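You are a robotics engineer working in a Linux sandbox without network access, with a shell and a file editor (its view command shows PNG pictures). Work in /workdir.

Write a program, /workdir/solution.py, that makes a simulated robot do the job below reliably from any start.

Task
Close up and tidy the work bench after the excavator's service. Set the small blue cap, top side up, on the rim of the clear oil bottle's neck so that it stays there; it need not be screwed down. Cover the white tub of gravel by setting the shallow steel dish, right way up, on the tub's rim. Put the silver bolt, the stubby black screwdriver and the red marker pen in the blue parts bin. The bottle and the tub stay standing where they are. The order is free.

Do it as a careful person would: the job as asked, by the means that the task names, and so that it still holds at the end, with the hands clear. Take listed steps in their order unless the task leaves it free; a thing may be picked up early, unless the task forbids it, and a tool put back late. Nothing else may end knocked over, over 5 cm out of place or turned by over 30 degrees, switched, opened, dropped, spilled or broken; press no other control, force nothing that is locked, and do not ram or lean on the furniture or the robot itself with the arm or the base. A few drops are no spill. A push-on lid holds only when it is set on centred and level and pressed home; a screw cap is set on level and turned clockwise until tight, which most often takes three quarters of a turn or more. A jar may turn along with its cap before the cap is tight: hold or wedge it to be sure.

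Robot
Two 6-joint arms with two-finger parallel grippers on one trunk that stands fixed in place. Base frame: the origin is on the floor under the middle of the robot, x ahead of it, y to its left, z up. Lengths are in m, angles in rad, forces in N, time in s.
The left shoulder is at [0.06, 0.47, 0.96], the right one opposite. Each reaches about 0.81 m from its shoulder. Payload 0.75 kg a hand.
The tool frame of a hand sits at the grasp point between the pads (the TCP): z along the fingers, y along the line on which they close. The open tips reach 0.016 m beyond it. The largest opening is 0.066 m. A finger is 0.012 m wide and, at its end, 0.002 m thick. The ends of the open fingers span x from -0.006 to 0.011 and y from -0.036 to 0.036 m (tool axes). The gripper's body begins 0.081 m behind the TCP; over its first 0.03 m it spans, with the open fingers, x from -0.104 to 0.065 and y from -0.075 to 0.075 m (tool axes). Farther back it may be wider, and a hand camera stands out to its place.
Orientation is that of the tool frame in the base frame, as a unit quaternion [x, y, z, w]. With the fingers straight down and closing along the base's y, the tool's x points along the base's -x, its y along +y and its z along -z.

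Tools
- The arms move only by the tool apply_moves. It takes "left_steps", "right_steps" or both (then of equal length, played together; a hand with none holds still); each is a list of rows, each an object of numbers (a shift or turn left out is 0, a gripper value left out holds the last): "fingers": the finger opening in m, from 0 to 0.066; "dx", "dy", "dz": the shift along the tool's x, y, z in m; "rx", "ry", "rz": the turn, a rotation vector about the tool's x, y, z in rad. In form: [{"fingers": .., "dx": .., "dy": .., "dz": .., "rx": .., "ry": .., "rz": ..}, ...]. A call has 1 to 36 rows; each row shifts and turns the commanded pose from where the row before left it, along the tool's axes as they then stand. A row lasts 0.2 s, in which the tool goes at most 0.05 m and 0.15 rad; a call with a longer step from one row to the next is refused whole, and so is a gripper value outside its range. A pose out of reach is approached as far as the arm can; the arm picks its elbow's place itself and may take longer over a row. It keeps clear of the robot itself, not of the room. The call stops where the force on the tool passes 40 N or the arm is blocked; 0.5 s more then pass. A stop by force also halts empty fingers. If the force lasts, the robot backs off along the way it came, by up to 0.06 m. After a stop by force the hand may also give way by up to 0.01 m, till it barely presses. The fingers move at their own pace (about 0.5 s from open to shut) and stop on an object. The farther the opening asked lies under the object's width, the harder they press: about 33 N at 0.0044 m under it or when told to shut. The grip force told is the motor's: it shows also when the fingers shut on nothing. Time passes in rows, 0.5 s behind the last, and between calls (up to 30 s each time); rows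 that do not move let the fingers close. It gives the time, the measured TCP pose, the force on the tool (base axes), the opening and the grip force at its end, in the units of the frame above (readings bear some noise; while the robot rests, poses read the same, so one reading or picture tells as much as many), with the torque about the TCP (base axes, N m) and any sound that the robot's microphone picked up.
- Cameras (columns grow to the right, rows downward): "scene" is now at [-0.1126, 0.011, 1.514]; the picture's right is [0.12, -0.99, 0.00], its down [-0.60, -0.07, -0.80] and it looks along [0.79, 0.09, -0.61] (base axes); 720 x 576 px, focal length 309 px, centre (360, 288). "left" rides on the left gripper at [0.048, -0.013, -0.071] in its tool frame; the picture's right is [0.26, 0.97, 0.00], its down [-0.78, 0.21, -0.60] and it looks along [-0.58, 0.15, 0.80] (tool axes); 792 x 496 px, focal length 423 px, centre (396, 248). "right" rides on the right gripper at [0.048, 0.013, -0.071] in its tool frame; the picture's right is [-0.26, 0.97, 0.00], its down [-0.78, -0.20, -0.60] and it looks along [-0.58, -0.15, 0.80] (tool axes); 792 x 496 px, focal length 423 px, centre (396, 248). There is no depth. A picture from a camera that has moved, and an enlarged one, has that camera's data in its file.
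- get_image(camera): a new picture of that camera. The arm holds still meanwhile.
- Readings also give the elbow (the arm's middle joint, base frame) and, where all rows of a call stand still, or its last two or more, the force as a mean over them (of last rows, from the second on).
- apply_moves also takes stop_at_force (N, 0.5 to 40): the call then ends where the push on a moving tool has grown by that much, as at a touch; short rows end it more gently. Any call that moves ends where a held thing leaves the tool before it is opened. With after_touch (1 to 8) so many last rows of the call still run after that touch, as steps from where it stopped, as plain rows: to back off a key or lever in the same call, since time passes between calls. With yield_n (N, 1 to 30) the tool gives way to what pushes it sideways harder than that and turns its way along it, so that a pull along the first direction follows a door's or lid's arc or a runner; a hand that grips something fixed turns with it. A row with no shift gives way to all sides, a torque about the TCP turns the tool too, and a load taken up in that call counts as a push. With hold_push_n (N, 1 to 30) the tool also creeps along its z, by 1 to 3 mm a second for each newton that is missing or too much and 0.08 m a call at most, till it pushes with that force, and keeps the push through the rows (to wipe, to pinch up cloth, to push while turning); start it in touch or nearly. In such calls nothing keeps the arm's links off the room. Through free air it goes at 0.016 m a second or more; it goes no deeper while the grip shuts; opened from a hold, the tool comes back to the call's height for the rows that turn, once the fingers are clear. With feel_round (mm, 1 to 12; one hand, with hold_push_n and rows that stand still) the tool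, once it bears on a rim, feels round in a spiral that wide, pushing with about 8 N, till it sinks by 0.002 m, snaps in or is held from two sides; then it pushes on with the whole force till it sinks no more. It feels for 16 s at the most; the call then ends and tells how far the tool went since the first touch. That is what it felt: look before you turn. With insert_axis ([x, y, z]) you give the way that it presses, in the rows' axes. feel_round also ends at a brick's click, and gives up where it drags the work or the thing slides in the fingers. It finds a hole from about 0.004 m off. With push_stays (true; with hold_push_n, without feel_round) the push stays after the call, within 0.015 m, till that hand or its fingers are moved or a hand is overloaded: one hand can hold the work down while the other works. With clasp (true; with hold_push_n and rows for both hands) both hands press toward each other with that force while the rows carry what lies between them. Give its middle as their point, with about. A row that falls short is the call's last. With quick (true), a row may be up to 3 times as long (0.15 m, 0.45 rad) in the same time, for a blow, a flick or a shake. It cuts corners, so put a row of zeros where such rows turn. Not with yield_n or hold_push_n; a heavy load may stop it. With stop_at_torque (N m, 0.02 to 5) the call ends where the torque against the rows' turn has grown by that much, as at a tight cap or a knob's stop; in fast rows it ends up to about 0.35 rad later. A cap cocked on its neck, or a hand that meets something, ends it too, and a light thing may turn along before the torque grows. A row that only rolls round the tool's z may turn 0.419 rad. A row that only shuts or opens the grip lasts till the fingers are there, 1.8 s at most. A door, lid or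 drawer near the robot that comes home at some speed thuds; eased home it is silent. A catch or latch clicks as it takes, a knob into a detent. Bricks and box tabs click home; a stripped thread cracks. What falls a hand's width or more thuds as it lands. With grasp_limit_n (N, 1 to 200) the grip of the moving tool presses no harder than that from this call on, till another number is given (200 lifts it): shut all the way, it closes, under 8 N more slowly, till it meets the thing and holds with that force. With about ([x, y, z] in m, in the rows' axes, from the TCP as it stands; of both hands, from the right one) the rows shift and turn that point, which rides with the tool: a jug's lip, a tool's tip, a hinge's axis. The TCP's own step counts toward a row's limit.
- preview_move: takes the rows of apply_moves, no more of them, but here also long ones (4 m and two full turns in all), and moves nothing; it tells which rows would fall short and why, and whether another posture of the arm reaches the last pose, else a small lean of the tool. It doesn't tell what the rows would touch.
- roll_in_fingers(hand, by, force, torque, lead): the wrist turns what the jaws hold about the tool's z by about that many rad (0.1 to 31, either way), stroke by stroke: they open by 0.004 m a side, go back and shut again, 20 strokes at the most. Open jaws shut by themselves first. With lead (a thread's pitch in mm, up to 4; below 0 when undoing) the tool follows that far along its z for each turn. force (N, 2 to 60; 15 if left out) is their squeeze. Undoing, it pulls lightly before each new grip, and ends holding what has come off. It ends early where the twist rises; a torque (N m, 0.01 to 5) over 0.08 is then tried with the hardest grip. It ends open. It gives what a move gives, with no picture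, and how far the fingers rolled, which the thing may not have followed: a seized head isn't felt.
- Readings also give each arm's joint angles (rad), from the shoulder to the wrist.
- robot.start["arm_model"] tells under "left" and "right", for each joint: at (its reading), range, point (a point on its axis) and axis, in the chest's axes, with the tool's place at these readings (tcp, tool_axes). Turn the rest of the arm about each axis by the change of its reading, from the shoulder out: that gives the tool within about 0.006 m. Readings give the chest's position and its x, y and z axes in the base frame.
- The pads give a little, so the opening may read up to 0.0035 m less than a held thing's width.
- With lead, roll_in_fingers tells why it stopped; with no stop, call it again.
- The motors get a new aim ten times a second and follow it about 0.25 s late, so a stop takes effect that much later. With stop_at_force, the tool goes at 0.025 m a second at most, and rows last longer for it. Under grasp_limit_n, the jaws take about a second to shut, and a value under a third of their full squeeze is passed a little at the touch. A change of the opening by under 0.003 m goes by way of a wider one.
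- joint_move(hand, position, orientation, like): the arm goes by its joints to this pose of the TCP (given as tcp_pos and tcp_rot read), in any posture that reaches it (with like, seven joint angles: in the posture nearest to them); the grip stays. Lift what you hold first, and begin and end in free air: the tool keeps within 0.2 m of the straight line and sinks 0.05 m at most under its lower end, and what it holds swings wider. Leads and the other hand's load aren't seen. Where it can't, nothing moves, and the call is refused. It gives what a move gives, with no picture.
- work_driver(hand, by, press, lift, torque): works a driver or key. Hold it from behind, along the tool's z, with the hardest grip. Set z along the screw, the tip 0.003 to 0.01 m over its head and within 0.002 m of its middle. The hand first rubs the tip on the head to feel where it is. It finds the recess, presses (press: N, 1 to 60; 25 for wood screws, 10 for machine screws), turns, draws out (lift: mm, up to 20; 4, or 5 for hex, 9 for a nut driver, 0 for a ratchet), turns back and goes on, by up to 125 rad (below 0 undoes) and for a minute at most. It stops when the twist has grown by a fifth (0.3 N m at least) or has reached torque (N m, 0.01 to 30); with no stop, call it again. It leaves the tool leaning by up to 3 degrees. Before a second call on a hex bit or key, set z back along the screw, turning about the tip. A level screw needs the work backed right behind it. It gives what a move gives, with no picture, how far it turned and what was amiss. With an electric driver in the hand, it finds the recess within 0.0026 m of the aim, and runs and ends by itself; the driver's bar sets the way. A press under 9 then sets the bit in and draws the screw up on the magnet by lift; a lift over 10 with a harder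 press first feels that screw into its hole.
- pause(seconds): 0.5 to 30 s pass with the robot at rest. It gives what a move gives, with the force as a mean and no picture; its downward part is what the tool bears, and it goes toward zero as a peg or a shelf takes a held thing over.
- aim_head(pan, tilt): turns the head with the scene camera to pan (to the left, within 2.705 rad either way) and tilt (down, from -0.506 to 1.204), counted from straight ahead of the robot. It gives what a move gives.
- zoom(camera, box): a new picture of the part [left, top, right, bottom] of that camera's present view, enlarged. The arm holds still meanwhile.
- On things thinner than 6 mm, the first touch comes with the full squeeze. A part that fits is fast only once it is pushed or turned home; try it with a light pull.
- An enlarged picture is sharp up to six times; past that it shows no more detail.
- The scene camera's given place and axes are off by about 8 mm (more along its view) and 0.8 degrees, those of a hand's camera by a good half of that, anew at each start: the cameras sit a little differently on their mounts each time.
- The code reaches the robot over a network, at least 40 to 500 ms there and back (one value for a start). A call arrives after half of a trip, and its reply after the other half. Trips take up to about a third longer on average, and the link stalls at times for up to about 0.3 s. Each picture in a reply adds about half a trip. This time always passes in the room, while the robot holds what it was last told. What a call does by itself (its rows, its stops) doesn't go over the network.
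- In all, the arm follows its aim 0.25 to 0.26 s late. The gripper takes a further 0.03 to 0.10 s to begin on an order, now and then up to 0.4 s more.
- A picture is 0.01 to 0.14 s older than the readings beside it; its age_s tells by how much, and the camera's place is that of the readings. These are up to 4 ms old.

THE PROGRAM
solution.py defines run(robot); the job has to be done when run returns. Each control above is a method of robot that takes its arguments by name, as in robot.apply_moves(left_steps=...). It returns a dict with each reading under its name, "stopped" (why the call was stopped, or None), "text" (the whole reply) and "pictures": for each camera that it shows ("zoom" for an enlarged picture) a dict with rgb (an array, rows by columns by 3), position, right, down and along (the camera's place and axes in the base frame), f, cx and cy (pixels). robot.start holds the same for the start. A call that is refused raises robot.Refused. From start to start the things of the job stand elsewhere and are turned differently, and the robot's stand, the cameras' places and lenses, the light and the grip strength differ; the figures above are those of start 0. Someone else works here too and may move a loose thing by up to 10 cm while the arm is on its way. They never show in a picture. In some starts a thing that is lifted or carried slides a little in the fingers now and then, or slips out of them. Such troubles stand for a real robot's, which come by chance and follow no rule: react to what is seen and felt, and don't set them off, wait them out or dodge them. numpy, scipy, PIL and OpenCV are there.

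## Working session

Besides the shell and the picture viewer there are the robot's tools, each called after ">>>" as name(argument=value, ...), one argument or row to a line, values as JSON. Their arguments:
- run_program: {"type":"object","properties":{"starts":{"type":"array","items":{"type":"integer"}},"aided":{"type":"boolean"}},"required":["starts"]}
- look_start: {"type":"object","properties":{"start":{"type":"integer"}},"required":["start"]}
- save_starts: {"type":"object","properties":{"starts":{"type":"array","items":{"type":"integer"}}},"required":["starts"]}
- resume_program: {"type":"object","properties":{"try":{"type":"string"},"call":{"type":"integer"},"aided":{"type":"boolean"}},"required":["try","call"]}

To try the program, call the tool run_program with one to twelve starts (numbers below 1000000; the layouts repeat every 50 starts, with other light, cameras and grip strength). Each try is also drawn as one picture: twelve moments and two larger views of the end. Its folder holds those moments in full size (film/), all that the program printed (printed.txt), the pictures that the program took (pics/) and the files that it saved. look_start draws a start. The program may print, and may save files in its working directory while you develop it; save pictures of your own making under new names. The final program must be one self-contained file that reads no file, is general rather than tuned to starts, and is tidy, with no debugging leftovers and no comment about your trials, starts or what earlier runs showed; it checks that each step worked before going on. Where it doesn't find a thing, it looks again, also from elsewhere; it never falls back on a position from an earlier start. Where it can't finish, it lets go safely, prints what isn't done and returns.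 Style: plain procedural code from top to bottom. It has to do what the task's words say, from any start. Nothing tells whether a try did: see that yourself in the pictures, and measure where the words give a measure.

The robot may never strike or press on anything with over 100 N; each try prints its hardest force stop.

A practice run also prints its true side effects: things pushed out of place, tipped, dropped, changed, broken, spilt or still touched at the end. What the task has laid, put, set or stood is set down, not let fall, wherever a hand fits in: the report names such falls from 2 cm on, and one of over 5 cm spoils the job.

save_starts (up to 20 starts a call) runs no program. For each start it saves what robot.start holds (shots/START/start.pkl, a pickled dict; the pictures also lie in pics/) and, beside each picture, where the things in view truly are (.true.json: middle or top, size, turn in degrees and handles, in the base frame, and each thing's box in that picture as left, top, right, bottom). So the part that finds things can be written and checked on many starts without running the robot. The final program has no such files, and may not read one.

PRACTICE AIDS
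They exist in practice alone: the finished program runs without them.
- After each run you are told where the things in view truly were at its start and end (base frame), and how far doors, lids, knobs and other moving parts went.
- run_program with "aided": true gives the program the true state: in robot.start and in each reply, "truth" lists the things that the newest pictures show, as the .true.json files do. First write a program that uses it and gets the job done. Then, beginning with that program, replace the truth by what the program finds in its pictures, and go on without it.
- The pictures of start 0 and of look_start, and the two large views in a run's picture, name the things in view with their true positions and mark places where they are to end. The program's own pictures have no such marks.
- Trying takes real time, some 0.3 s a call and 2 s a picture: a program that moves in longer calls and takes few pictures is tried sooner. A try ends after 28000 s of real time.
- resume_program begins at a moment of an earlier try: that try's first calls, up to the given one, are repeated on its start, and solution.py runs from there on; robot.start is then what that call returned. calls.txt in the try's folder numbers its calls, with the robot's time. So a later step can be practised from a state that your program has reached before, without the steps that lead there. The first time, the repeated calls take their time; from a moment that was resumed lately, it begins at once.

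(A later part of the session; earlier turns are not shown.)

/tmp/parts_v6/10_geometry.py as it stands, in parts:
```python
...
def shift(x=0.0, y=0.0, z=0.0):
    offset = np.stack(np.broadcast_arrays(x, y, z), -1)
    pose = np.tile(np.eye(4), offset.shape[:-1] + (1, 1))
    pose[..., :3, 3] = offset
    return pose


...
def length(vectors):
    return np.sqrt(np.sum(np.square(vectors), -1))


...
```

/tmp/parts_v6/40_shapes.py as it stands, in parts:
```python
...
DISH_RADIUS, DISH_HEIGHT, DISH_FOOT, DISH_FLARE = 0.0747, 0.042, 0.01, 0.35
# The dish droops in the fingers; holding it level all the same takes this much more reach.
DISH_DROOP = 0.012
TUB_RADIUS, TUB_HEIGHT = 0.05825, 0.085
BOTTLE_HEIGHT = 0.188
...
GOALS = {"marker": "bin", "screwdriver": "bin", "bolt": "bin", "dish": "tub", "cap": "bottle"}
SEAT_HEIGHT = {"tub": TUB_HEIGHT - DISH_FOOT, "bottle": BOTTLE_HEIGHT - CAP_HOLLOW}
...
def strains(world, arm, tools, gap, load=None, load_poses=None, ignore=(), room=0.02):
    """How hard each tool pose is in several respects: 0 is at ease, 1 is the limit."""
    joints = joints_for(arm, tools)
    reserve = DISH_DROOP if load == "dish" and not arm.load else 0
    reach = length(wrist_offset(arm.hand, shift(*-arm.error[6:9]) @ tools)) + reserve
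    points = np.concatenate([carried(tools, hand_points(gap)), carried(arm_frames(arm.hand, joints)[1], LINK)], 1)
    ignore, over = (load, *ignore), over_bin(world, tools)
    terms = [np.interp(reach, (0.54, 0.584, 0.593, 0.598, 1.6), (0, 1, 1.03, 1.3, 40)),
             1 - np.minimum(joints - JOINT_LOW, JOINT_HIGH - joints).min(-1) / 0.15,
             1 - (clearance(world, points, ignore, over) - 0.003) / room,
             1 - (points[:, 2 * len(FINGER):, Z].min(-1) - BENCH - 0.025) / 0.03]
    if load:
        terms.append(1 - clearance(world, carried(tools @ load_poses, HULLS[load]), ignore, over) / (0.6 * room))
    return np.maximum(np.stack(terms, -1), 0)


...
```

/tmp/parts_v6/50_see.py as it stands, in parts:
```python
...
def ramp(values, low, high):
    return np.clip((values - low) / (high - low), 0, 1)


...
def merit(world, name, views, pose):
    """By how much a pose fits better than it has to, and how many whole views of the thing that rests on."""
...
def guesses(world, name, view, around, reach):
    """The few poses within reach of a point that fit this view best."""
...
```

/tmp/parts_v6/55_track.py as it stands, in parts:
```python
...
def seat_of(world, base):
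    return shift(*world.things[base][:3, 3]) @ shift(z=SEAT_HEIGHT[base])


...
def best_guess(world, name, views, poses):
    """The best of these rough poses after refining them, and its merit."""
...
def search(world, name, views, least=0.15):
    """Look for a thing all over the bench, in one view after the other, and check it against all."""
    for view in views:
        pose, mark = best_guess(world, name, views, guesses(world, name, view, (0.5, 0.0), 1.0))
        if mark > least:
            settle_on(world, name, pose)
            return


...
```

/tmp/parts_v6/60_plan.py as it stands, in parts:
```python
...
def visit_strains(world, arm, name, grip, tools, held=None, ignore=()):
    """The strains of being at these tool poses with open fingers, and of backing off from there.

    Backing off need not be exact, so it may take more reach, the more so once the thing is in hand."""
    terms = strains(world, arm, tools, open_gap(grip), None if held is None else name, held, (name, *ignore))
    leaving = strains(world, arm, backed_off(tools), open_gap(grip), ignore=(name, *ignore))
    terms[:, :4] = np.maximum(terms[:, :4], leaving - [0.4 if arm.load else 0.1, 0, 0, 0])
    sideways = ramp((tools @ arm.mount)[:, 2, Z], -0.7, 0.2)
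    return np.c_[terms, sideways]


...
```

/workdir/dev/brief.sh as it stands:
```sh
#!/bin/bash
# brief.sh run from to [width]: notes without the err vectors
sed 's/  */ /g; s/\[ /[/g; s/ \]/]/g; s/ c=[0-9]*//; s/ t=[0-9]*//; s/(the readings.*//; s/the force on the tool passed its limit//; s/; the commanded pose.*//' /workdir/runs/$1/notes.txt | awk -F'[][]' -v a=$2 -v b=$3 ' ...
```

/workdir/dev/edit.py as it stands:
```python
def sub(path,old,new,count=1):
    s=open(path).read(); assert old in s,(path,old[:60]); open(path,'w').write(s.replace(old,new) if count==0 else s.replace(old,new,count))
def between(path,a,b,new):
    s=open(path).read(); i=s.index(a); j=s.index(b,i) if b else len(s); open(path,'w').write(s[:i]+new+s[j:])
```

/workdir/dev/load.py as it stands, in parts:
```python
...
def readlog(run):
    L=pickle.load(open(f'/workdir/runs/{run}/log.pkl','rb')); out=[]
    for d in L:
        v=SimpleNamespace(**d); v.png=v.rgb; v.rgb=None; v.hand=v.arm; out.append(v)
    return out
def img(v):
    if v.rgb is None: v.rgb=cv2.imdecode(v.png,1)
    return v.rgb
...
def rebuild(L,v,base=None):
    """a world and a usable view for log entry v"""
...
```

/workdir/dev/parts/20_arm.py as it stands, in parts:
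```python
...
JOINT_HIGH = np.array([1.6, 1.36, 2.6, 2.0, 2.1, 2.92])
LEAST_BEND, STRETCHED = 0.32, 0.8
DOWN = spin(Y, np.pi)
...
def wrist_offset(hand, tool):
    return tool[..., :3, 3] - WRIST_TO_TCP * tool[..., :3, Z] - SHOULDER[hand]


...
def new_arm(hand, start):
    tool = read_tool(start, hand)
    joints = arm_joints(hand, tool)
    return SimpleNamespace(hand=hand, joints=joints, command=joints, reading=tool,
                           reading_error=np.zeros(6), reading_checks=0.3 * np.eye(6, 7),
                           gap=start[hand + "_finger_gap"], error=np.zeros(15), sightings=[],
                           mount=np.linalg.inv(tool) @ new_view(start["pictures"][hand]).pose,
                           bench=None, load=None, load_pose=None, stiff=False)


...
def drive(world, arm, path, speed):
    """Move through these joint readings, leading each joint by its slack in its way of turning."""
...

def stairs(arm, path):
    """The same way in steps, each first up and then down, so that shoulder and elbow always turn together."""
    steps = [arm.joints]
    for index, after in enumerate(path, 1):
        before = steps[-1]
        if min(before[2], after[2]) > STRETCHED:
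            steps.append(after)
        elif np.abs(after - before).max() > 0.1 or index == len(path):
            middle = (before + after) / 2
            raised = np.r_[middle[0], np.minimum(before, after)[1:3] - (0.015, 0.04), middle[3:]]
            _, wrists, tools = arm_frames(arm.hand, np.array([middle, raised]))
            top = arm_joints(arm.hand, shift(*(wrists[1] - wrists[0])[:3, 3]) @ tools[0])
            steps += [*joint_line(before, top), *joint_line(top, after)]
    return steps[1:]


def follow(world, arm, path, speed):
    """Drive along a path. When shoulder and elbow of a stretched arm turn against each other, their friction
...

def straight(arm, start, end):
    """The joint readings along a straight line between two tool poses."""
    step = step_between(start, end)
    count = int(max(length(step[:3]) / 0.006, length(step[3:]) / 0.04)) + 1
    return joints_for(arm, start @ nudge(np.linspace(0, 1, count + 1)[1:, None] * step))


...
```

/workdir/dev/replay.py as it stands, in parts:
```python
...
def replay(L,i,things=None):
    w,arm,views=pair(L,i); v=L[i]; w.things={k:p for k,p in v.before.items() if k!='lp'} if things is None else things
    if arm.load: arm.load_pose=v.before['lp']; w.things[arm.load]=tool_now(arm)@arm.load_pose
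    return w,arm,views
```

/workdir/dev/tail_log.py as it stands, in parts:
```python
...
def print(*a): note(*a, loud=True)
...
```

```bash
cd /workdir/dev; python - <<'EOF'
from edit import *
between('parts/20_arm.py','def stairs(','def straight(','''def follow(world, arm, path, speed, restarts=5):
    """Drive along a path. While a stretched arm lifts, friction alone can read as a force; then it goes on."""
    path = np.array(path)
    try:
        drive(world, arm, path, speed)
    except Setback as setback:
        reached = length(path - arm.joints).argmin()
        shoulder = path[max(reached - 2, 0):reached + 3, 1]
        if not (restarts and "force" in str(setback) and shoulder[-1] < shoulder[0] and arm.joints[2] < STRETCHED):
            raise
        follow(world, arm, path[reached:], speed, restarts - 1)


''')
sub('parts/20_arm.py','LEAST_BEND, STRETCHED = 0.32, 0.8','LEAST_BEND, STRETCHED = 0.32, 0.9')
sub('parts/20_arm.py',', load_pose=None, stiff=False)',', load_pose=None)')
sub('parts/40_shapes.py','''# The dish droops in the fingers; holding it level all the same takes this much more reach.
DISH_DROOP = 0.012
''','')
sub('parts/40_shapes.py','''    reserve = DISH_DROOP if load == "dish" and not arm.load else 0
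    reach = length(wrist_offset(arm.hand, shift(*-arm.error[6:9]) @ tools)) + reserve
''','''    reach = length(wrist_offset(arm.hand, shift(*-arm.error[6:9]) @ tools))
''')
sub('parts/60_plan.py','''    return np.c_[terms, sideways]
''','''    # The dish droops in the fingers and is hard to lift with a stretched arm, so it is kept nearer.
    far_dish = ramp(length(wrist_offset(arm.hand, tools)), 0.545, 0.575) * (name == "dish")
    return np.column_stack([terms, sideways, *[far_dish] * 5])
''')
sub('parts/55_track.py','''    for view in views:
        pose, mark = best_guess(world, name, views, guesses(world, name, view, (0.5, 0.0), 1.0))
''','''    seats = [seat_of(world, base) for base in SEAT_HEIGHT if base == GOALS.get(name) and base in world.things]
    for view in views:
        pose, mark = best_guess(world, name, views, [*guesses(world, name, view, (0.5, 0.0), 1.0), *seats])
''')
EOF
./build.sh log; cat load.py | head -60; cat replay.py
```

```text
1661 ../solution.py
import glob,pickle,sys,time,json
sys.path.insert(0,'/workdir/dev')
for _f in sorted(glob.glob('/workdir/dev/parts/[0-8]*.py')): exec(compile(open(_f).read(),_f,'exec'))
np.set_printoptions(precision=3,suppress=True,linewidth=200)
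from sheet import sheet
exec(open('/workdir/dev/truthworld.py').read())
def readlog(run):
    L=pickle.load(open(f'/workdir/runs/{run}/log.pkl','rb')); out=[]
    for d in L:
        v=SimpleNamespace(**d); v.png=v.rgb; v.rgb=None; v.hand=v.arm; out.append(v)
    return out
def img(v):
    if v.rgb is None: v.rgb=cv2.imdecode(v.png,1)
    return v.rgb
def draw(im,v,P,col=(255,0,0),closed=False,dots=False):
    uv=np.round(project(v,P).clip(-9999,9999)*16).astype('i4')
    if dots:
        for p in uv: cv2.circle(im,tuple(map(int,p)),24,col,-1,cv2.LINE_AA,4)
    else: cv2.polylines(im,[uv],closed,col,1,cv2.LINE_AA,4)
def rebuild(L,v,base=None):
    """a world and a usable view for log entry v"""
    arms={h:SimpleNamespace(hand=h,**a) for h,a in v.arms.items()}
    new=hasattr(v,'before')
    w=SimpleNamespace(arms=arms,things=dict(v.things) if new else true_things(v.truth.values()),random=np.random.default_rng(0),lost=set(),bench=getattr(v,'scene_bench',None))
    img(v); v.arm=arms[v.hand] if v.hand else None
    v.postures={h:(a.joints,a.gap) for h,a in arms.items()}
    v.bench=None if new else bench_colour(v)
    if new and v.tag=='survey':
        for a in arms.values(): a.bench=getattr(a,'bench',None)
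    return w
def pair(L,i):
    w=rebuild(L,L[i+1]); rebuild(L,L[i]); L[i].arm=w.arms[L[i].hand]
    return w,L[i].arm,[L[i+1],L[i]]
def overlay(w,v,name,pose,grain=0.0008,size=300,margin=0.008):
    P=windows(w,[v],name,pose,margin,grain)
    if not P: return None
    P=P[0]; c,sh,o=evidence(name,P,pose[None]); px,_,fit,vis,_,sp,sf,sv=DEBUG
    k=size/max(P.rgb.shape[:2]); im=np.zeros((size,size,3),'u1'); b=cv2.resize(P.rgb,None,fx=k,fy=k,interpolation=cv2.INTER_CUBIC)[:size,:size]; im[:b.shape[0],:b.shape[1]]=b
    for p,f,ok in zip((px[0]+.5)*k-.5,fit[0],vis[0]):
        if ok: cv2.circle(im,tuple(map(int,np.round(p*16))),20,(0,255,0) if f>0.5 else (255,255,0) if f>0.25 else (255,0,0),-1,cv2.LINE_AA,4)
    for p,f,ok in zip((sp[0]+.5)*k-.5,sf[0],sv[0]):
        if ok: cv2.circle(im,tuple(map(int,np.round(p*16))),44,(0,255,255) if f>0.5 else (255,0,255),1,cv2.LINE_AA,4)
    return im,c[0],sh[0],o[0]
def survey_of(run):
    L=readlog(run); w=rebuild(L,L[0]); V=[L[0]]
    for v in L[1:]:
        if v.tag!='survey': break
        post={h:(a['joints'],a['gap']) for h,a in v.arms.items()}
        img(v); v.arm=w.arms[v.hand]; v.postures=post; v.bench=bench_colour(v)
        if v.bench is None: v.bench=V[-1].bench
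        V.append(v)
    return w,V
RUNS=['010_start3']+[f'011_start{n}' for n in (0,1,2,4,6,7,8,9,11,13,16,19)]
def crop(im,px,pad=12):
    lo,hi=px.min(0)-pad,px.max(0)+pad; n=int((hi-lo).max()); return cv2.getRectSubPix(im,(n,n),tuple(map(float,np.round((lo+hi)/2))))
def big(im,w): return cv2.resize(im,(w,w),interpolation=cv2.INTER_CUBIC)
exec(open('/workdir/dev/load.py').read())
def tr(v,n): return next((t for t in v.truth.values() if NAMES.get(t['name'])==n),None)
def centre(n, p): return (p @ shift(z=0 if n in RESTING else HULLS[n][:, 2].max() / 2))[:3, 3]
def replay(L,i,things=None):
    w,arm,views=pair(L,i); v=L[i]; w.things={k:p for k,p in v.before.items() if k!='lp'} if things is None else things
    if arm.load: arm.load_pose=v.before['lp']; w.things[arm.load]=tool_now(arm)@arm.load_pose
    return w,arm,views
```

```bash
cd /workdir/dev; cat > /tmp/seat.py <<'EOF'
exec(open('/workdir/dev/replay.py').read())
import os
runs=[os.path.basename(p) for p in sorted(glob.glob('/workdir/runs/02[78]_start*'))]+['034_start188']
for r in runs:
    L=readlog(r); line=r
    for tag in ('survey','stock'):
        V=[v for v in L if v.tag==tag]
        if tag=='stock' and r!='034_start188': continue
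        if tag=='stock': V=V[:16]
        V=[v for v in V if not v.hand][:1]+[v for v in V if v.hand]
        w=rebuild(L,V[0])
        if tag=='survey': w.things=dict(next(v for v in L if v.tag!='survey').before); w.things.pop('lp')
        for v in V[1:]:
            post={h:(a['joints'],a['gap']) for h,a in v.arms.items()}; img(v); v.arm=w.arms[v.hand]; v.postures=post; v.bench=None
        for n in ('dish','cap'):
            p,m=best_guess(w,n,V,[seat_of(w,GOALS[n])]); line+=f' | {tag} {n} {m:.2f}/{merit(w,n,V,p)[1]:.1f} scene {merit(w,n,V[:1],p)[0]:.2f}'
    print(line,flush=True)
EOF
timeout 280 python /tmp/seat.py & (timeout 500 python plantest.py 'range(0,40,2)' > /tmp/p0.txt; ) ; wait; cat /tmp/p0.txt
```

```text
027_start52 | survey dish -2.52/6.1 scene -0.41 | survey cap -2.51/4.8 scene -0.44
027_start67 | survey dish -2.25/6.1 scene -0.47 | survey cap -1.30/2.8 scene -0.45
027_start69 | survey dish -2.77/6.3 scene -0.37 | survey cap -2.37/4.7 scene -0.55
027_start71 | survey dish -2.11/5.4 scene -0.44 | survey cap -2.48/5.9 scene -0.54
027_start78 | survey dish -2.78/7.1 scene -0.47 | survey cap -2.43/5.3 scene -0.44
027_start79 | survey dish -3.05/7.2 scene -0.46 | survey cap -1.78/3.4 scene -0.57
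027_start80 | survey dish -2.90/7.1 scene -0.49 | survey cap -2.42/4.7 scene -0.60
027_start84 | survey dish -1.64/5.0 scene -0.27 | survey cap -2.91/5.0 scene -0.51
027_start85 | survey dish -2.38/6.5 scene -0.41 | survey cap -1.81/3.6 scene -0.54
027_start86 | survey dish -2.66/6.9 scene -0.45 | survey cap -2.91/5.7 scene -0.55
027_start87 | survey dish -2.62/6.4 scene -0.42 | survey cap -1.54/3.0 scene -0.47
027_start88 | survey dish -2.93/6.8 scene -0.42 | survey cap -3.20/5.7 scene -0.49
028_start102 | survey dish -2.27/5.8 scene -0.42 | survey cap -2.42/4.7 scene -0.44
028_start119 | survey dish -2.29/5.8 scene -0.37 | survey cap -2.64/5.0 scene -0.53
028_start133 | survey dish -1.84/5.8 scene -0.44 | survey cap -2.52/5.2 scene -0.46
028_start138 | survey dish -3.12/6.8 scene -0.46 | survey cap -2.71/5.0 scene -0.62
028_start52 | survey dish -2.47/6.2 scene -0.35 | survey cap -2.53/4.8 scene -0.41
028_start69 | survey dish -2.85/6.3 scene -0.40 | survey cap -2.33/4.7 scene -0.56
028_start88 | survey dish -3.12/6.9 scene -0.42 | survey cap -3.01/5.5 scene -0.71
028_start89 | survey dish -1.88/5.7 scene -0.49 | survey cap -1.83/3.8 scene -0.54
034_start188 | survey dish -3.08/7.1 scene -0.46 | survey cap -2.96/5.3 scene -0.69 | stock dish -1.15/8.7 scene -0.46 | stock cap -4.18/7.7 scene -0.68
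 0 | mark l2.7 f3 | scre l4.2 f13 | bolt l0.8 f2 | dish l2.0 | cap r0.0  28s
 2 | bin DRAW[-33.  15.] | mark l5.3 f7 | scre l2.7 f4 | bolt l6.0 f6 | dish r1.0 | cap r0.0  103s
 4 | mark l2.3 f4 | scre l0.9 f3 | bolt l0.8 f3 | dish l1.3 | cap r0.0  12s
 6 | mark l3.8 f14 | scre l0.7 f3 | bolt l0.7 f2 | dish l2.6 | cap r0.0  13s
 8 | mark l2.6 f7 | scre l0.8 f4 | bolt l1.0 f4 | dish l0.1 | cap r0.2  12s
10 | mark l2.3 f6 | scre l0.5 f3 | bolt l1.8 f7 | dish r0.8 | cap r0.0  14s
12 | mark l2.2 f4 | scre l0.5 f3 | bolt l1.3 f2 | dish r0.8 | cap r0.0  22s
14 | mark l3.0 f6 | scre l1.0 f4 | bolt l1.4 f5 | dish l0.7 | cap r0.1  16s
16 | mark l2.3 f4 | scre l0.7 f4 | bolt l0.6 f2 | dish l3.0> f0 | dish r0.1 | cap r0.1  28s
18 | mark l2.5 f4 | scre l0.6 f3 | bolt l0.6 f2 | dish l0.0 | cap r0.0  13s
20 | mark l2.4 f4 | scre l0.4 f3 | bolt l1.3 f3 | dish r1.1 | cap r0.0  13s
22 | mark l2.1 f3 | scre l0.6 f4 | bolt l0.9 f2 | dish r0.7 | cap r1.2  11s
24 | mark l2.4 f6 | scre l1.0 f3 | bolt l0.7 f3 | dish r0.7 | cap r0.1  19s
26 | mark l2.2 f3 | scre l0.6 f3 | bolt l3.6 f14 | dish r0.0 | cap r0.0  16s
28 | mark l2.8 f5 | scre l2.7 f7 | bolt l6.0g1 f11 | dish l3.8> f0 | dish r0.0 | cap r0.1  58s
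30 | mark l3.2 f10 | scre l0.9 f3 | bolt l2.1 f6 | dish l2.0> f0 | dish r0.0 | cap r0.1  26s
32 | mark l2.9 f5 | scre l1.0 f4 | bolt l2.8 f2 | dish l4.6g1> f0 | dish r0.0 | cap r0.1  32s
34 | mark l2.5 f7 | scre l0.7 f4 | bolt l1.2 f3 | dish r0.1 | cap r0.0  12s
36 | mark l3.9 f11 | scre l3.0 f13 | bolt l5.5g1 f15 | dish l2.7 | cap r0.1  38s
```

```bash
cd /workdir/dev; sed -i "s/V=V\[:16\]/V=[v for v in V if v.n>220][:16]/; s/^runs=.*/runs=['034_start188']/" /tmp/seat.py; (timeout 200 python /tmp/seat.py; timeout 330 python plantest.py '[38,27,33,11,23]') & (timeout 560 python plantest.py '[1,3,5,7,9,13,15,17,19,21,25,29,31,35,37,39]' > /tmp/p0.txt; ) ; wait; cat /tmp/p0.txt
```

```text
034_start188 | survey dish -3.08/7.1 scene -0.46 | survey cap -2.96/5.3 scene -0.69 | stock dish 1.47/7.0 scene 0.27 | stock cap -3.02/5.4 scene -0.68
38 | mark l5.5> f-0 | mark l3.2 f4 | scre l4.5 f10 | bolt l4.6 f13 | dish l3.3> f0 | dish r0.3 | cap r2.6  64s
27 | mark l4.0 f15 | scre l3.2 f5 | bolt l0.8 f3 | dish l5.5> f0 | dish r0.1 | cap r0.0  46s
33 | mark l4.5 f11 | scre l3.5 f12 | bolt r6.2> f2 | bolt l2.8 f6 | dish l5.5> f0 | dish r0.1 | cap r0.1  92s
11 | mark l2.5 f4 | scre l1.3 f4 | bolt l2.6 f11 | dish r3.2 | cap r0.0  15s
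23 | mark l2.8 f7 | scre l1.4 f4 | bolt l1.3 f2 | dish l2.1> f0 | dish r0.1 | cap r0.2  32s
 1 | mark l2.7 f3 | scre l1.1 f3 | bolt l2.1 f2 | dish r0.3 | cap r0.2  30s
 3 | mark l2.2 f5 | scre l0.9 f4 | bolt l1.0 f2 | dish r0.7 | cap r0.1  27s
 5 | mark l3.0 f13 | scre l3.7 f7 | bolt l2.2 f5 | dish r4.0 | cap r0.0  24s
 7 | mark l2.2 f4 | scre l0.5 f3 | bolt l1.4 f2 | dish r0.5 | cap r0.0  19s
 9 | mark l3.4 f11 | scre l1.1 f5 | bolt r3.7> f0 | bolt l1.3 f2 | dish r0.0 | cap r0.0  42s
13 | mark l3.4 f12 | scre l1.1 f4 | bolt l1.1 f2 | dish l0.5 | cap r0.2  22s
15 | mark l3.1 f5 | scre l1.5 f9 | bolt l2.9 f5 | dish r1.4 | cap r0.0  14s
17 | mark l3.9 f11 | scre l1.9 f8 | bolt l4.4 f13 | dish r1.5 | cap r0.2  18s
19 | mark l2.3 f5 | scre l1.8 f5 | bin DRAW[-33.  13.] | bolt l2.6 f2 | dish l1.4 | cap r0.3  27s
21 | mark l2.5 f2 | scre l1.3 f4 | bolt l2.9 f7 | dish l2.8> f0 | dish r0.0 | cap r0.0  38s
25 | mark l2.3 f7 | scre l0.5 f2 | bolt l1.0 f2 | dish l3.1> f0 | dish r0.0 | cap r0.0  23s
29 | mark l3.0 f8 | scre l1.1 f4 | bolt l1.5 f3 | dish l2.3> f0 | dish r0.0 | cap r0.0  25s
31 | mark l2.4 f6 | scre l0.8 f3 | bolt l0.7 f2 | dish l1.4 | cap r0.0  17s
35 | mark l2.6 f4 | scre l0.7 f3 | bolt l1.2 f4 | dish r0.4 | cap r0.1  20s
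37 | mark l4.3 f15 | scre l3.5 f6 | bolt l2.2 f8 | dish r0.3 | cap r0.6  19s
39 | mark l2.3 f5 | scre l1.1 f4 | bolt l1.6 f6 | dish l0.4 | cap r0.0  13s
```

```bash
cd /workdir/runs; for r in $(ls -d 0[12][0-9]_* 03[04]_*); do [ -f $r/notes.txt ] || continue; awk -v r=${r/_start/:} '/PLAN/{ thing=$0; sub(/.*PLAN /,"",thing); split(thing,a," "); th=a[1]} /TEXT.*left the tool/{want=th; z=lastz} / look /{ if(want!="" && index($0,"| " want " ")){ s=$0; sub(/.*err/,"",s); sub(/.*\]/,"",s); print r, want, s; want=""} }' $r/notes.txt; done | sort -k2,2 | awk '{print}' | cut -c1-60 | column -c 200; ls -d 0[12][0-9]_* 03[04]_* | while read r; do [ -f $r/notes.txt ] && grep -c 'PLAN cap' $r/notes.txt; done | awk '$1>0{n++} END{print n, "runs with a cap move"}'
```

```text
79 runs with a cap movebash: column: command not found
```

```bash
cd /workdir/runs; for r in $(ls -d 0[12][0-9]_* 03[04]_*); do [ -f $r/notes.txt ] || continue; awk -v r=${r/_start/:} '/PLAN/{ thing=$0; sub(/.*PLAN /,"",thing); split(thing,a," "); th=a[1]} /TEXT.*left the tool/{if(want!="")print r, want, "?"; want=th} / look /{ if(want!="" && index($0,"| " want " ")){ s=$0; sub(/.*\| '"'"'/,"",s); i=index(s,"| " want " "); s=substr(s,i); sub(/[^]]*\]/,"",s); sub(/\|.*/,"",s); print r, want, s; want=""} } END{if(want!="")print r,want,"?"}' $r/notes.txt; done | sort -k2,2 | cut -c1-50 | paste - - -
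```

```text
027:84 bolt  z 908 tilt 60 	030:56 bolt  z 908 tilt 60 	030:88 cap ?
016:13 dish  z 921 tilt 0 	026:76 dish  z 921 tilt 0 	027:52 dish  z 921 tilt 0 
030:61 dish  z 921 tilt 0 	017:21 marker  z 910 tilt 54 	025:61 marker  z 909 tilt 179 
030:56 marker  z 909 tilt 18 	030:88 marker  z 910 tilt 90 	027:69 screwdriver  z 916 tilt 0 
027:78 screwdriver  z 909 tilt 152 	030:56 screwdriver  z 909 tilt 166 	
```

```bash
cd /workdir/dev; timeout 300 python capstat.py '034_start*' 2>&1 | cut -c1-220 | tail -20; awk 'length>120{print FILENAME": "FNR": "length}' parts/*.py; cat parts/*.py > /tmp/all.py; python - <<'EOF'
import ast,re
s=open('/tmp/all.py').read(); t=ast.parse(s)
names=[]
for n in t.body:
    if isinstance(n,(ast.FunctionDef,ast.ClassDef)): names.append(n.name)
    elif isinstance(n,ast.Assign):
        for g in n.targets: names+=[x.id for x in ast.walk(g) if isinstance(x,ast.Name)]
    elif isinstance(n,(ast.Import,ast.ImportFrom)): names+=[a.asname or a.name for a in n.names]
used={x.id for x in ast.walk(t) if isinstance(x,ast.Name) and isinstance(x.ctx,ast.Load)}
print('unused',[n for n in names if n not in used])
for f in ast.walk(t):
    if isinstance(f,ast.FunctionDef):
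        st={x.id for x in ast.walk(f) if isinstance(x,ast.Name) and isinstance(x.ctx,ast.Store)}|{a.arg for a in f.args.args}
        ld={x.id for x in ast.walk(f) if isinstance(x,ast.Name) and isinstance(x.ctx,ast.Load)}
        if st-ld-{'_'}: print(f.name,'unused locals',st-ld-{'_'})
        sh=(st&set(names))
        if sh: print(f.name,'shadows',sh)
EOF
python -m pyflakes /tmp/all.py 2>&1 | head
```

```text
034_start138
034_start188
034_start56
034_start75
034_start77
034_start80
034_start83
034_start88
parts/40_shapes.py: 25: 125
parts/40_shapes.py: 52: 121
parts/50_see.py: 68: 124
parts/50_see.py: 116: 123
parts/50_see.py: 176: 128
parts/55_track.py: 100: 126
parts/60_plan.py: 112: 123
parts/60_plan.py: 173: 121
unused ['run']
settle shadows {'attempt'}
match_bench shadows {'score'}
distinct shadows {'apart'}
track shadows {'rise'}
tour shadows {'postures'}
line_up shadows {'attempt'}
take_stock shadows {'postures'}
python3.13: No module named pyflakes
```

```bash
cd /workdir/dev; cat capstat.py; for r in 88 138 188 77 80; do ./brief.sh 034_start$r 0 999 200 | grep -A22 'PLAN cap' | tail -12 | cut -c1-190; echo; done
```

```text
exec(open('/workdir/dev/replay.py').read())
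import os,re
np.set_printoptions(precision=1,floatmode='fixed',sign=' ')
for run in [os.path.basename(p) for pat in sys.argv[1:] for p in sorted(glob.glob('/workdir/runs/'+pat))]:
    L=readlog(run); N=open(f'/workdir/runs/{run}/notes.txt').read().split('\n'); print(run)
    for k,l in enumerate(N):
        if 'fingers 50.0' in l and ('settle' in N[k-1] or 'push' in N[k-1]):
            j=k-1
            while 'look' not in N[j]: j-=1
            if 'bottle' not in N[j]: continue
            i=int(re.search(r'look (\d+)',N[j])[1]); v=L[i]; a=SimpleNamespace(hand=v.hand,**v.arms[v.hand]); T=tool_now(a)[:3,:3]
            e=(centre('cap',v.things['cap'])-tr(v,'cap')['centre'])-(centre('bottle',v.things['bottle'])-tr(v,'bottle')['centre'])
            S=[T@np.array(re.search(r'\[([^\]]*)\]$',x)[1].split(),float) for x in N[j+1:k]]
            n=L[i+2]; off=np.subtract(tr(n,'cap')['centre'],tr(n,'bottle')['centre'])*1000
            true=-e*1000+sum(S[-2:] if 'push' in N[k-1] else S[-1:])
            print(f' {i:3d} est err',e*1000,'res',*S,'=> off %.1f'%length(true[:2]),true[:2],'tilt',tr(v,'cap')['tilt'],'yaw',(tr(v,'cap')['yaw']-tr(v,'bottle')['yaw'])%360,'lean %.0f'%np.degrees(np.arccos(-T[2,2])),'y',T[:2,1],'->',tr(n,'cap')['tilt'],off[:2] if tr(n,'cap')['tilt']>2 else '')
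[184] look 81 tcp [596. -334. 1131.] gap 32.6 | bottle 0.07/0.7 0.32/1.0 moved 0.0mm 0d err [-4.5 -5. 0.] z 994 tilt 0 | cap 0.20/0.7 0.00/0.1 moved 0.3mm 0d err [-3.6 -5.1 -0.8] z 1118 tilt
[185] settle [-0.7 -1.5 1.4]
[187] look 83 tcp [666. -290. 1121.] gap 32.6 | bottle -0.00/0.3 0.15/1.0 moved 0.9mm 0d err [-4.3 -4.8 -0.8] z 994 tilt 0 | cap 0.22/0.7 -0.01/0.3 moved 0.0mm 0d err [-2.2 -4.2 -0.6] z 1108
[190] settle [-2.1 -0.5 -2.7]
[192] look 85 tcp [664. -289. 1117.] gap 32.6 | bottle 0.04/0.5 0.12/1.0 moved 0.8mm 0d err [-3.6 -4.5 -0.9] z 994 tilt 0 | cap 0.21/0.7 0.04/0.3 moved 0.5mm 0d err [-2.7 -4.3 -0.8] z 1104 t
[201] fingers 50.0 -> 49.7
[205] look 91 tcp [649. -307. 1163.] gap 49.7 | cap -0.41/0.8 -0.39/0.9 -0.41/0.9 -0.30/0.8 -0.13/0.2 0.28/1.0 moved 3.2mm 0d err [-1.1 -6.5 -0.9] z 1086 tilt 0 
[206] fingers 66.0 -> 66.0
[208] fingers 66.0 -> 65.6
[234] search screwdriver -0.02/2.0 err [-1.3 -5.2 -2.] z 920 tilt 22
[234] stock set() {'marker': True, 'screwdriver': True, 'bolt': True, 'dish': True, 'cap': True}
[234] end: real 1048 views 101

[290] look 125 tcp [578. -361. 947.] gap 32.5 | bottle -0.10/0.1 0.35/1.0 moved 1.5mm 0d err [-7.1 -9.4 0.] z 994 tilt 0 | cap 0.26/0.7 0.04/0.3 moved 4.2mm 1d err [-6.7 -8.6 -0.8] z 935 til
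[293] look 127 tcp [599. -346. 1134.] gap 32.5 | bottle 0.10/0.3 0.36/1.0 moved 0.0mm 0d err [-7.1 -9.4 0.] z 994 tilt 0 | cap 0.18/0.7 -0.02/0.3 moved 0.0mm 0d err [-6.8 -8.7 -0.6] z 1122 t
[298] settle [-2.5 -0.8 -4.7]
[300] look 129 tcp [660. -292. 1127.] gap 32.5 | bottle -0.04/0.3 0.33/1.0 moved 0.0mm 0d err [-7.1 -9.4 0.] z 994 tilt 0 | cap 0.15/0.7 0.03/0.2 moved 0.0mm 0d err [-6.2 -8.6 -1.2] z 1115 t
[304] settle [1.1 -2.2 2.3]
[306] look 131 tcp [662. -293. 1109.] gap 32.5 | bottle 0.12/0.6 0.08/0.9 moved 2.6mm 0d err [-5.2 -9. -1.7] z 994 tilt 0 | cap 0.21/0.7 0.04/0.2 moved 0.8mm 0d err [-6.2 -8.9 -0.2] z 1096 t
[315] fingers 50.0 -> 50.3
[321] look 137 tcp [647. -305. 1159.] gap 50.3 | cap -0.36/0.9 -0.32/0.9 -0.24/0.8 -0.37/0.9 -0.12/0.2 0.29/1.0 moved 3.5mm 0d err [-2.6 -11.2 -1.7] z 1086 tilt 0 
[322] fingers 66.0 -> 66.1
[325] fingers 66.0 -> 66.1
[351] stock set() {'marker': True, 'screwdriver': True, 'bolt': True, 'dish': True, 'cap': True}
[351] end: real 1630 views 147

[296] settle [-0.3 0. 1.4]
[298] look 116 tcp [666. -289. 1119.] gap 32.5 | bottle 0.02/0.4 0.12/1.0 moved 1.2mm 0d err [-5.2 -7.9 -1.1] z 994 tilt 0 | cap 0.24/0.7 0.03/0.2 moved 1.0mm 0d err [-3.9 -8.2 -0.1] z 1107 
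[301] settle [-1.1 0.9 -1.4]
[303] look 118 tcp [663. -289. 1112.] gap 32.5 | bottle 0.09/0.6 0.14/0.9 moved 1.4mm 0d err [-3.8 -7.9 -1.4] z 994 tilt 0 | cap 0.23/0.7 -0.08/0.2 moved 0.0mm 0d err [-4.5 -8.2 -2.7] z 1103
[316] fingers 50.0 -> 49.6
[320] look 126 tcp [648. -304. 1154.] gap 49.6 | cap -0.34/0.9 -0.22/0.7 -0.32/0.8 -0.30/0.7 -0.31/0.9 -0.32/0.8 0.05/0.4 0.29/1.0 moved 2.1mm 1d err [-4.2 -8.8 0.4] z 1086 tilt 0 {'dish'}
[321] fingers 66.0 -> 65.7
[323] fingers 66.0 -> 65.5
[349] search dish LOST
[349] search screwdriver -0.67/1.5 err [-23.8 -4.2 -0.] z 918 tilt 100
[376] search dish LOST
[376] search dish LOST

[249] look 107 tcp [532. -405. 938.] gap 32.5 | bottle 0.04/0.1 0.26/1.0 moved 0.8mm 0d err [-4.3 -1. 0.] z 994 tilt 0 | cap 0.27/0.7 0.09/0.3 moved 0.0mm 0d err [-4.7 -1.6 0.2] z 928 tilt 0
[252] look 109 tcp [515. -351. 1136.] gap 32.5 | bottle 0.00/0.0 0.26/1.0 moved 0.0mm 0d err [-4.3 -1. 0.] z 994 tilt 0 | cap 0.19/0.7 0.20/0.4 moved 0.5mm 0d err [-5. -1.4 -0.] z 1125 tilt 
[255] settle [-1.3 -1.1 -0.1]
[257] look 111 tcp [476. -280. 1118.] gap 32.5 | bottle 0.21/0.5 0.23/1.0 moved 0.8mm 0d err [-4.1 -1.8 0.1] z 994 tilt 0 | cap 0.17/0.7 0.13/0.4 moved 0.8mm 0d err [-3.1 -1.8 -0.1] z 1107 t
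[260] settle [0.3 -0.8 -1.3]
[262] look 113 tcp [478. -281. 1111.] gap 32.5 | bottle 0.23/0.4 0.20/0.9 moved 0.8mm 0d err [-4.1 -1.8 0.8] z 994 tilt 0 | cap 0.20/0.7 0.12/0.4 moved 0.4mm 0d err [-3.6 -1.7 0.1] z 1100 ti
[265] fingers 50.0 -> 49.3
[269] look 116 tcp [471. -284. 1161.] gap 49.3 | cap -0.02/0.7 0.44/1.0 0.29/1.0 moved 1.1mm 0d err [-3.5 -1.5 0.1] z 1086 tilt 0 
[270] fingers 66.0 -> 65.9
[272] fingers 66.0 -> 65.8
[278] stock set() {'marker': True, 'screwdriver': True, 'bolt': True, 'dish': True, 'cap': True}
[278] end: real 1127 views 119

[202] look 91 tcp [536. -358. 940.] gap 32.5 | bottle 0.04/0.1 0.38/1.0 moved 0.3mm 0d err [-5. -2.3 0.] z 994 tilt 0 | cap 0.26/0.7 0.03/0.0 moved 0.7mm 1d err [-4.6 -2.7 -0.4] z 930 tilt 1
[205] look 93 tcp [517. -349. 1138.] gap 32.5 | bottle 0.28/0.9 0.34/1.0 moved 0.5mm 0d err [-4.7 -1.9 0.] z 994 tilt 0 | cap 0.27/0.7 0.13/0.4 moved 0.5mm 0d err [-5. -2.7 -0.4] z 1128 tilt
[206] settle [0.1 -2.2 -1.9]
[208] look 95 tcp [440. -321. 1120.] gap 32.5 | bottle 0.07/0.2 0.37/1.0 moved 0.8mm 0d err [-5.4 -2.1 0.] z 994 tilt 0 | cap 0.22/0.6 0.12/0.3 moved 1.3mm 0d err [-5. -1.8 0.5] z 1110 tilt 
[210] settle [-0.6 0.1 -1.4]
[212] look 97 tcp [440. -323. 1110.] gap 32.5 | bottle 0.07/0.2 0.31/0.9 moved 0.0mm 0d err [-5.4 -2.1 0.] z 994 tilt 0 | cap 0.23/0.6 0.11/0.2 moved 0.0mm 0d err [-4.9 -2.8 0.3] z 1100 tilt
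[221] fingers 50.0 -> 49.7
[225] look 103 tcp [439. -322. 1162.] gap 49.7 | cap 0.02/0.7 0.04/0.7 0.05/0.7 0.04/0.7 0.46/1.0 0.32/1.0 moved 0.9mm 1d err [-5. -2.1 0.8] z 1086 tilt 0 
[226] fingers 66.0 -> 66.1
[228] fingers 66.0 -> 65.6
[234] stock set() {'marker': True, 'screwdriver': True, 'bolt': True, 'dish': True, 'cap': True}
[234] end: real 868 views 106
```

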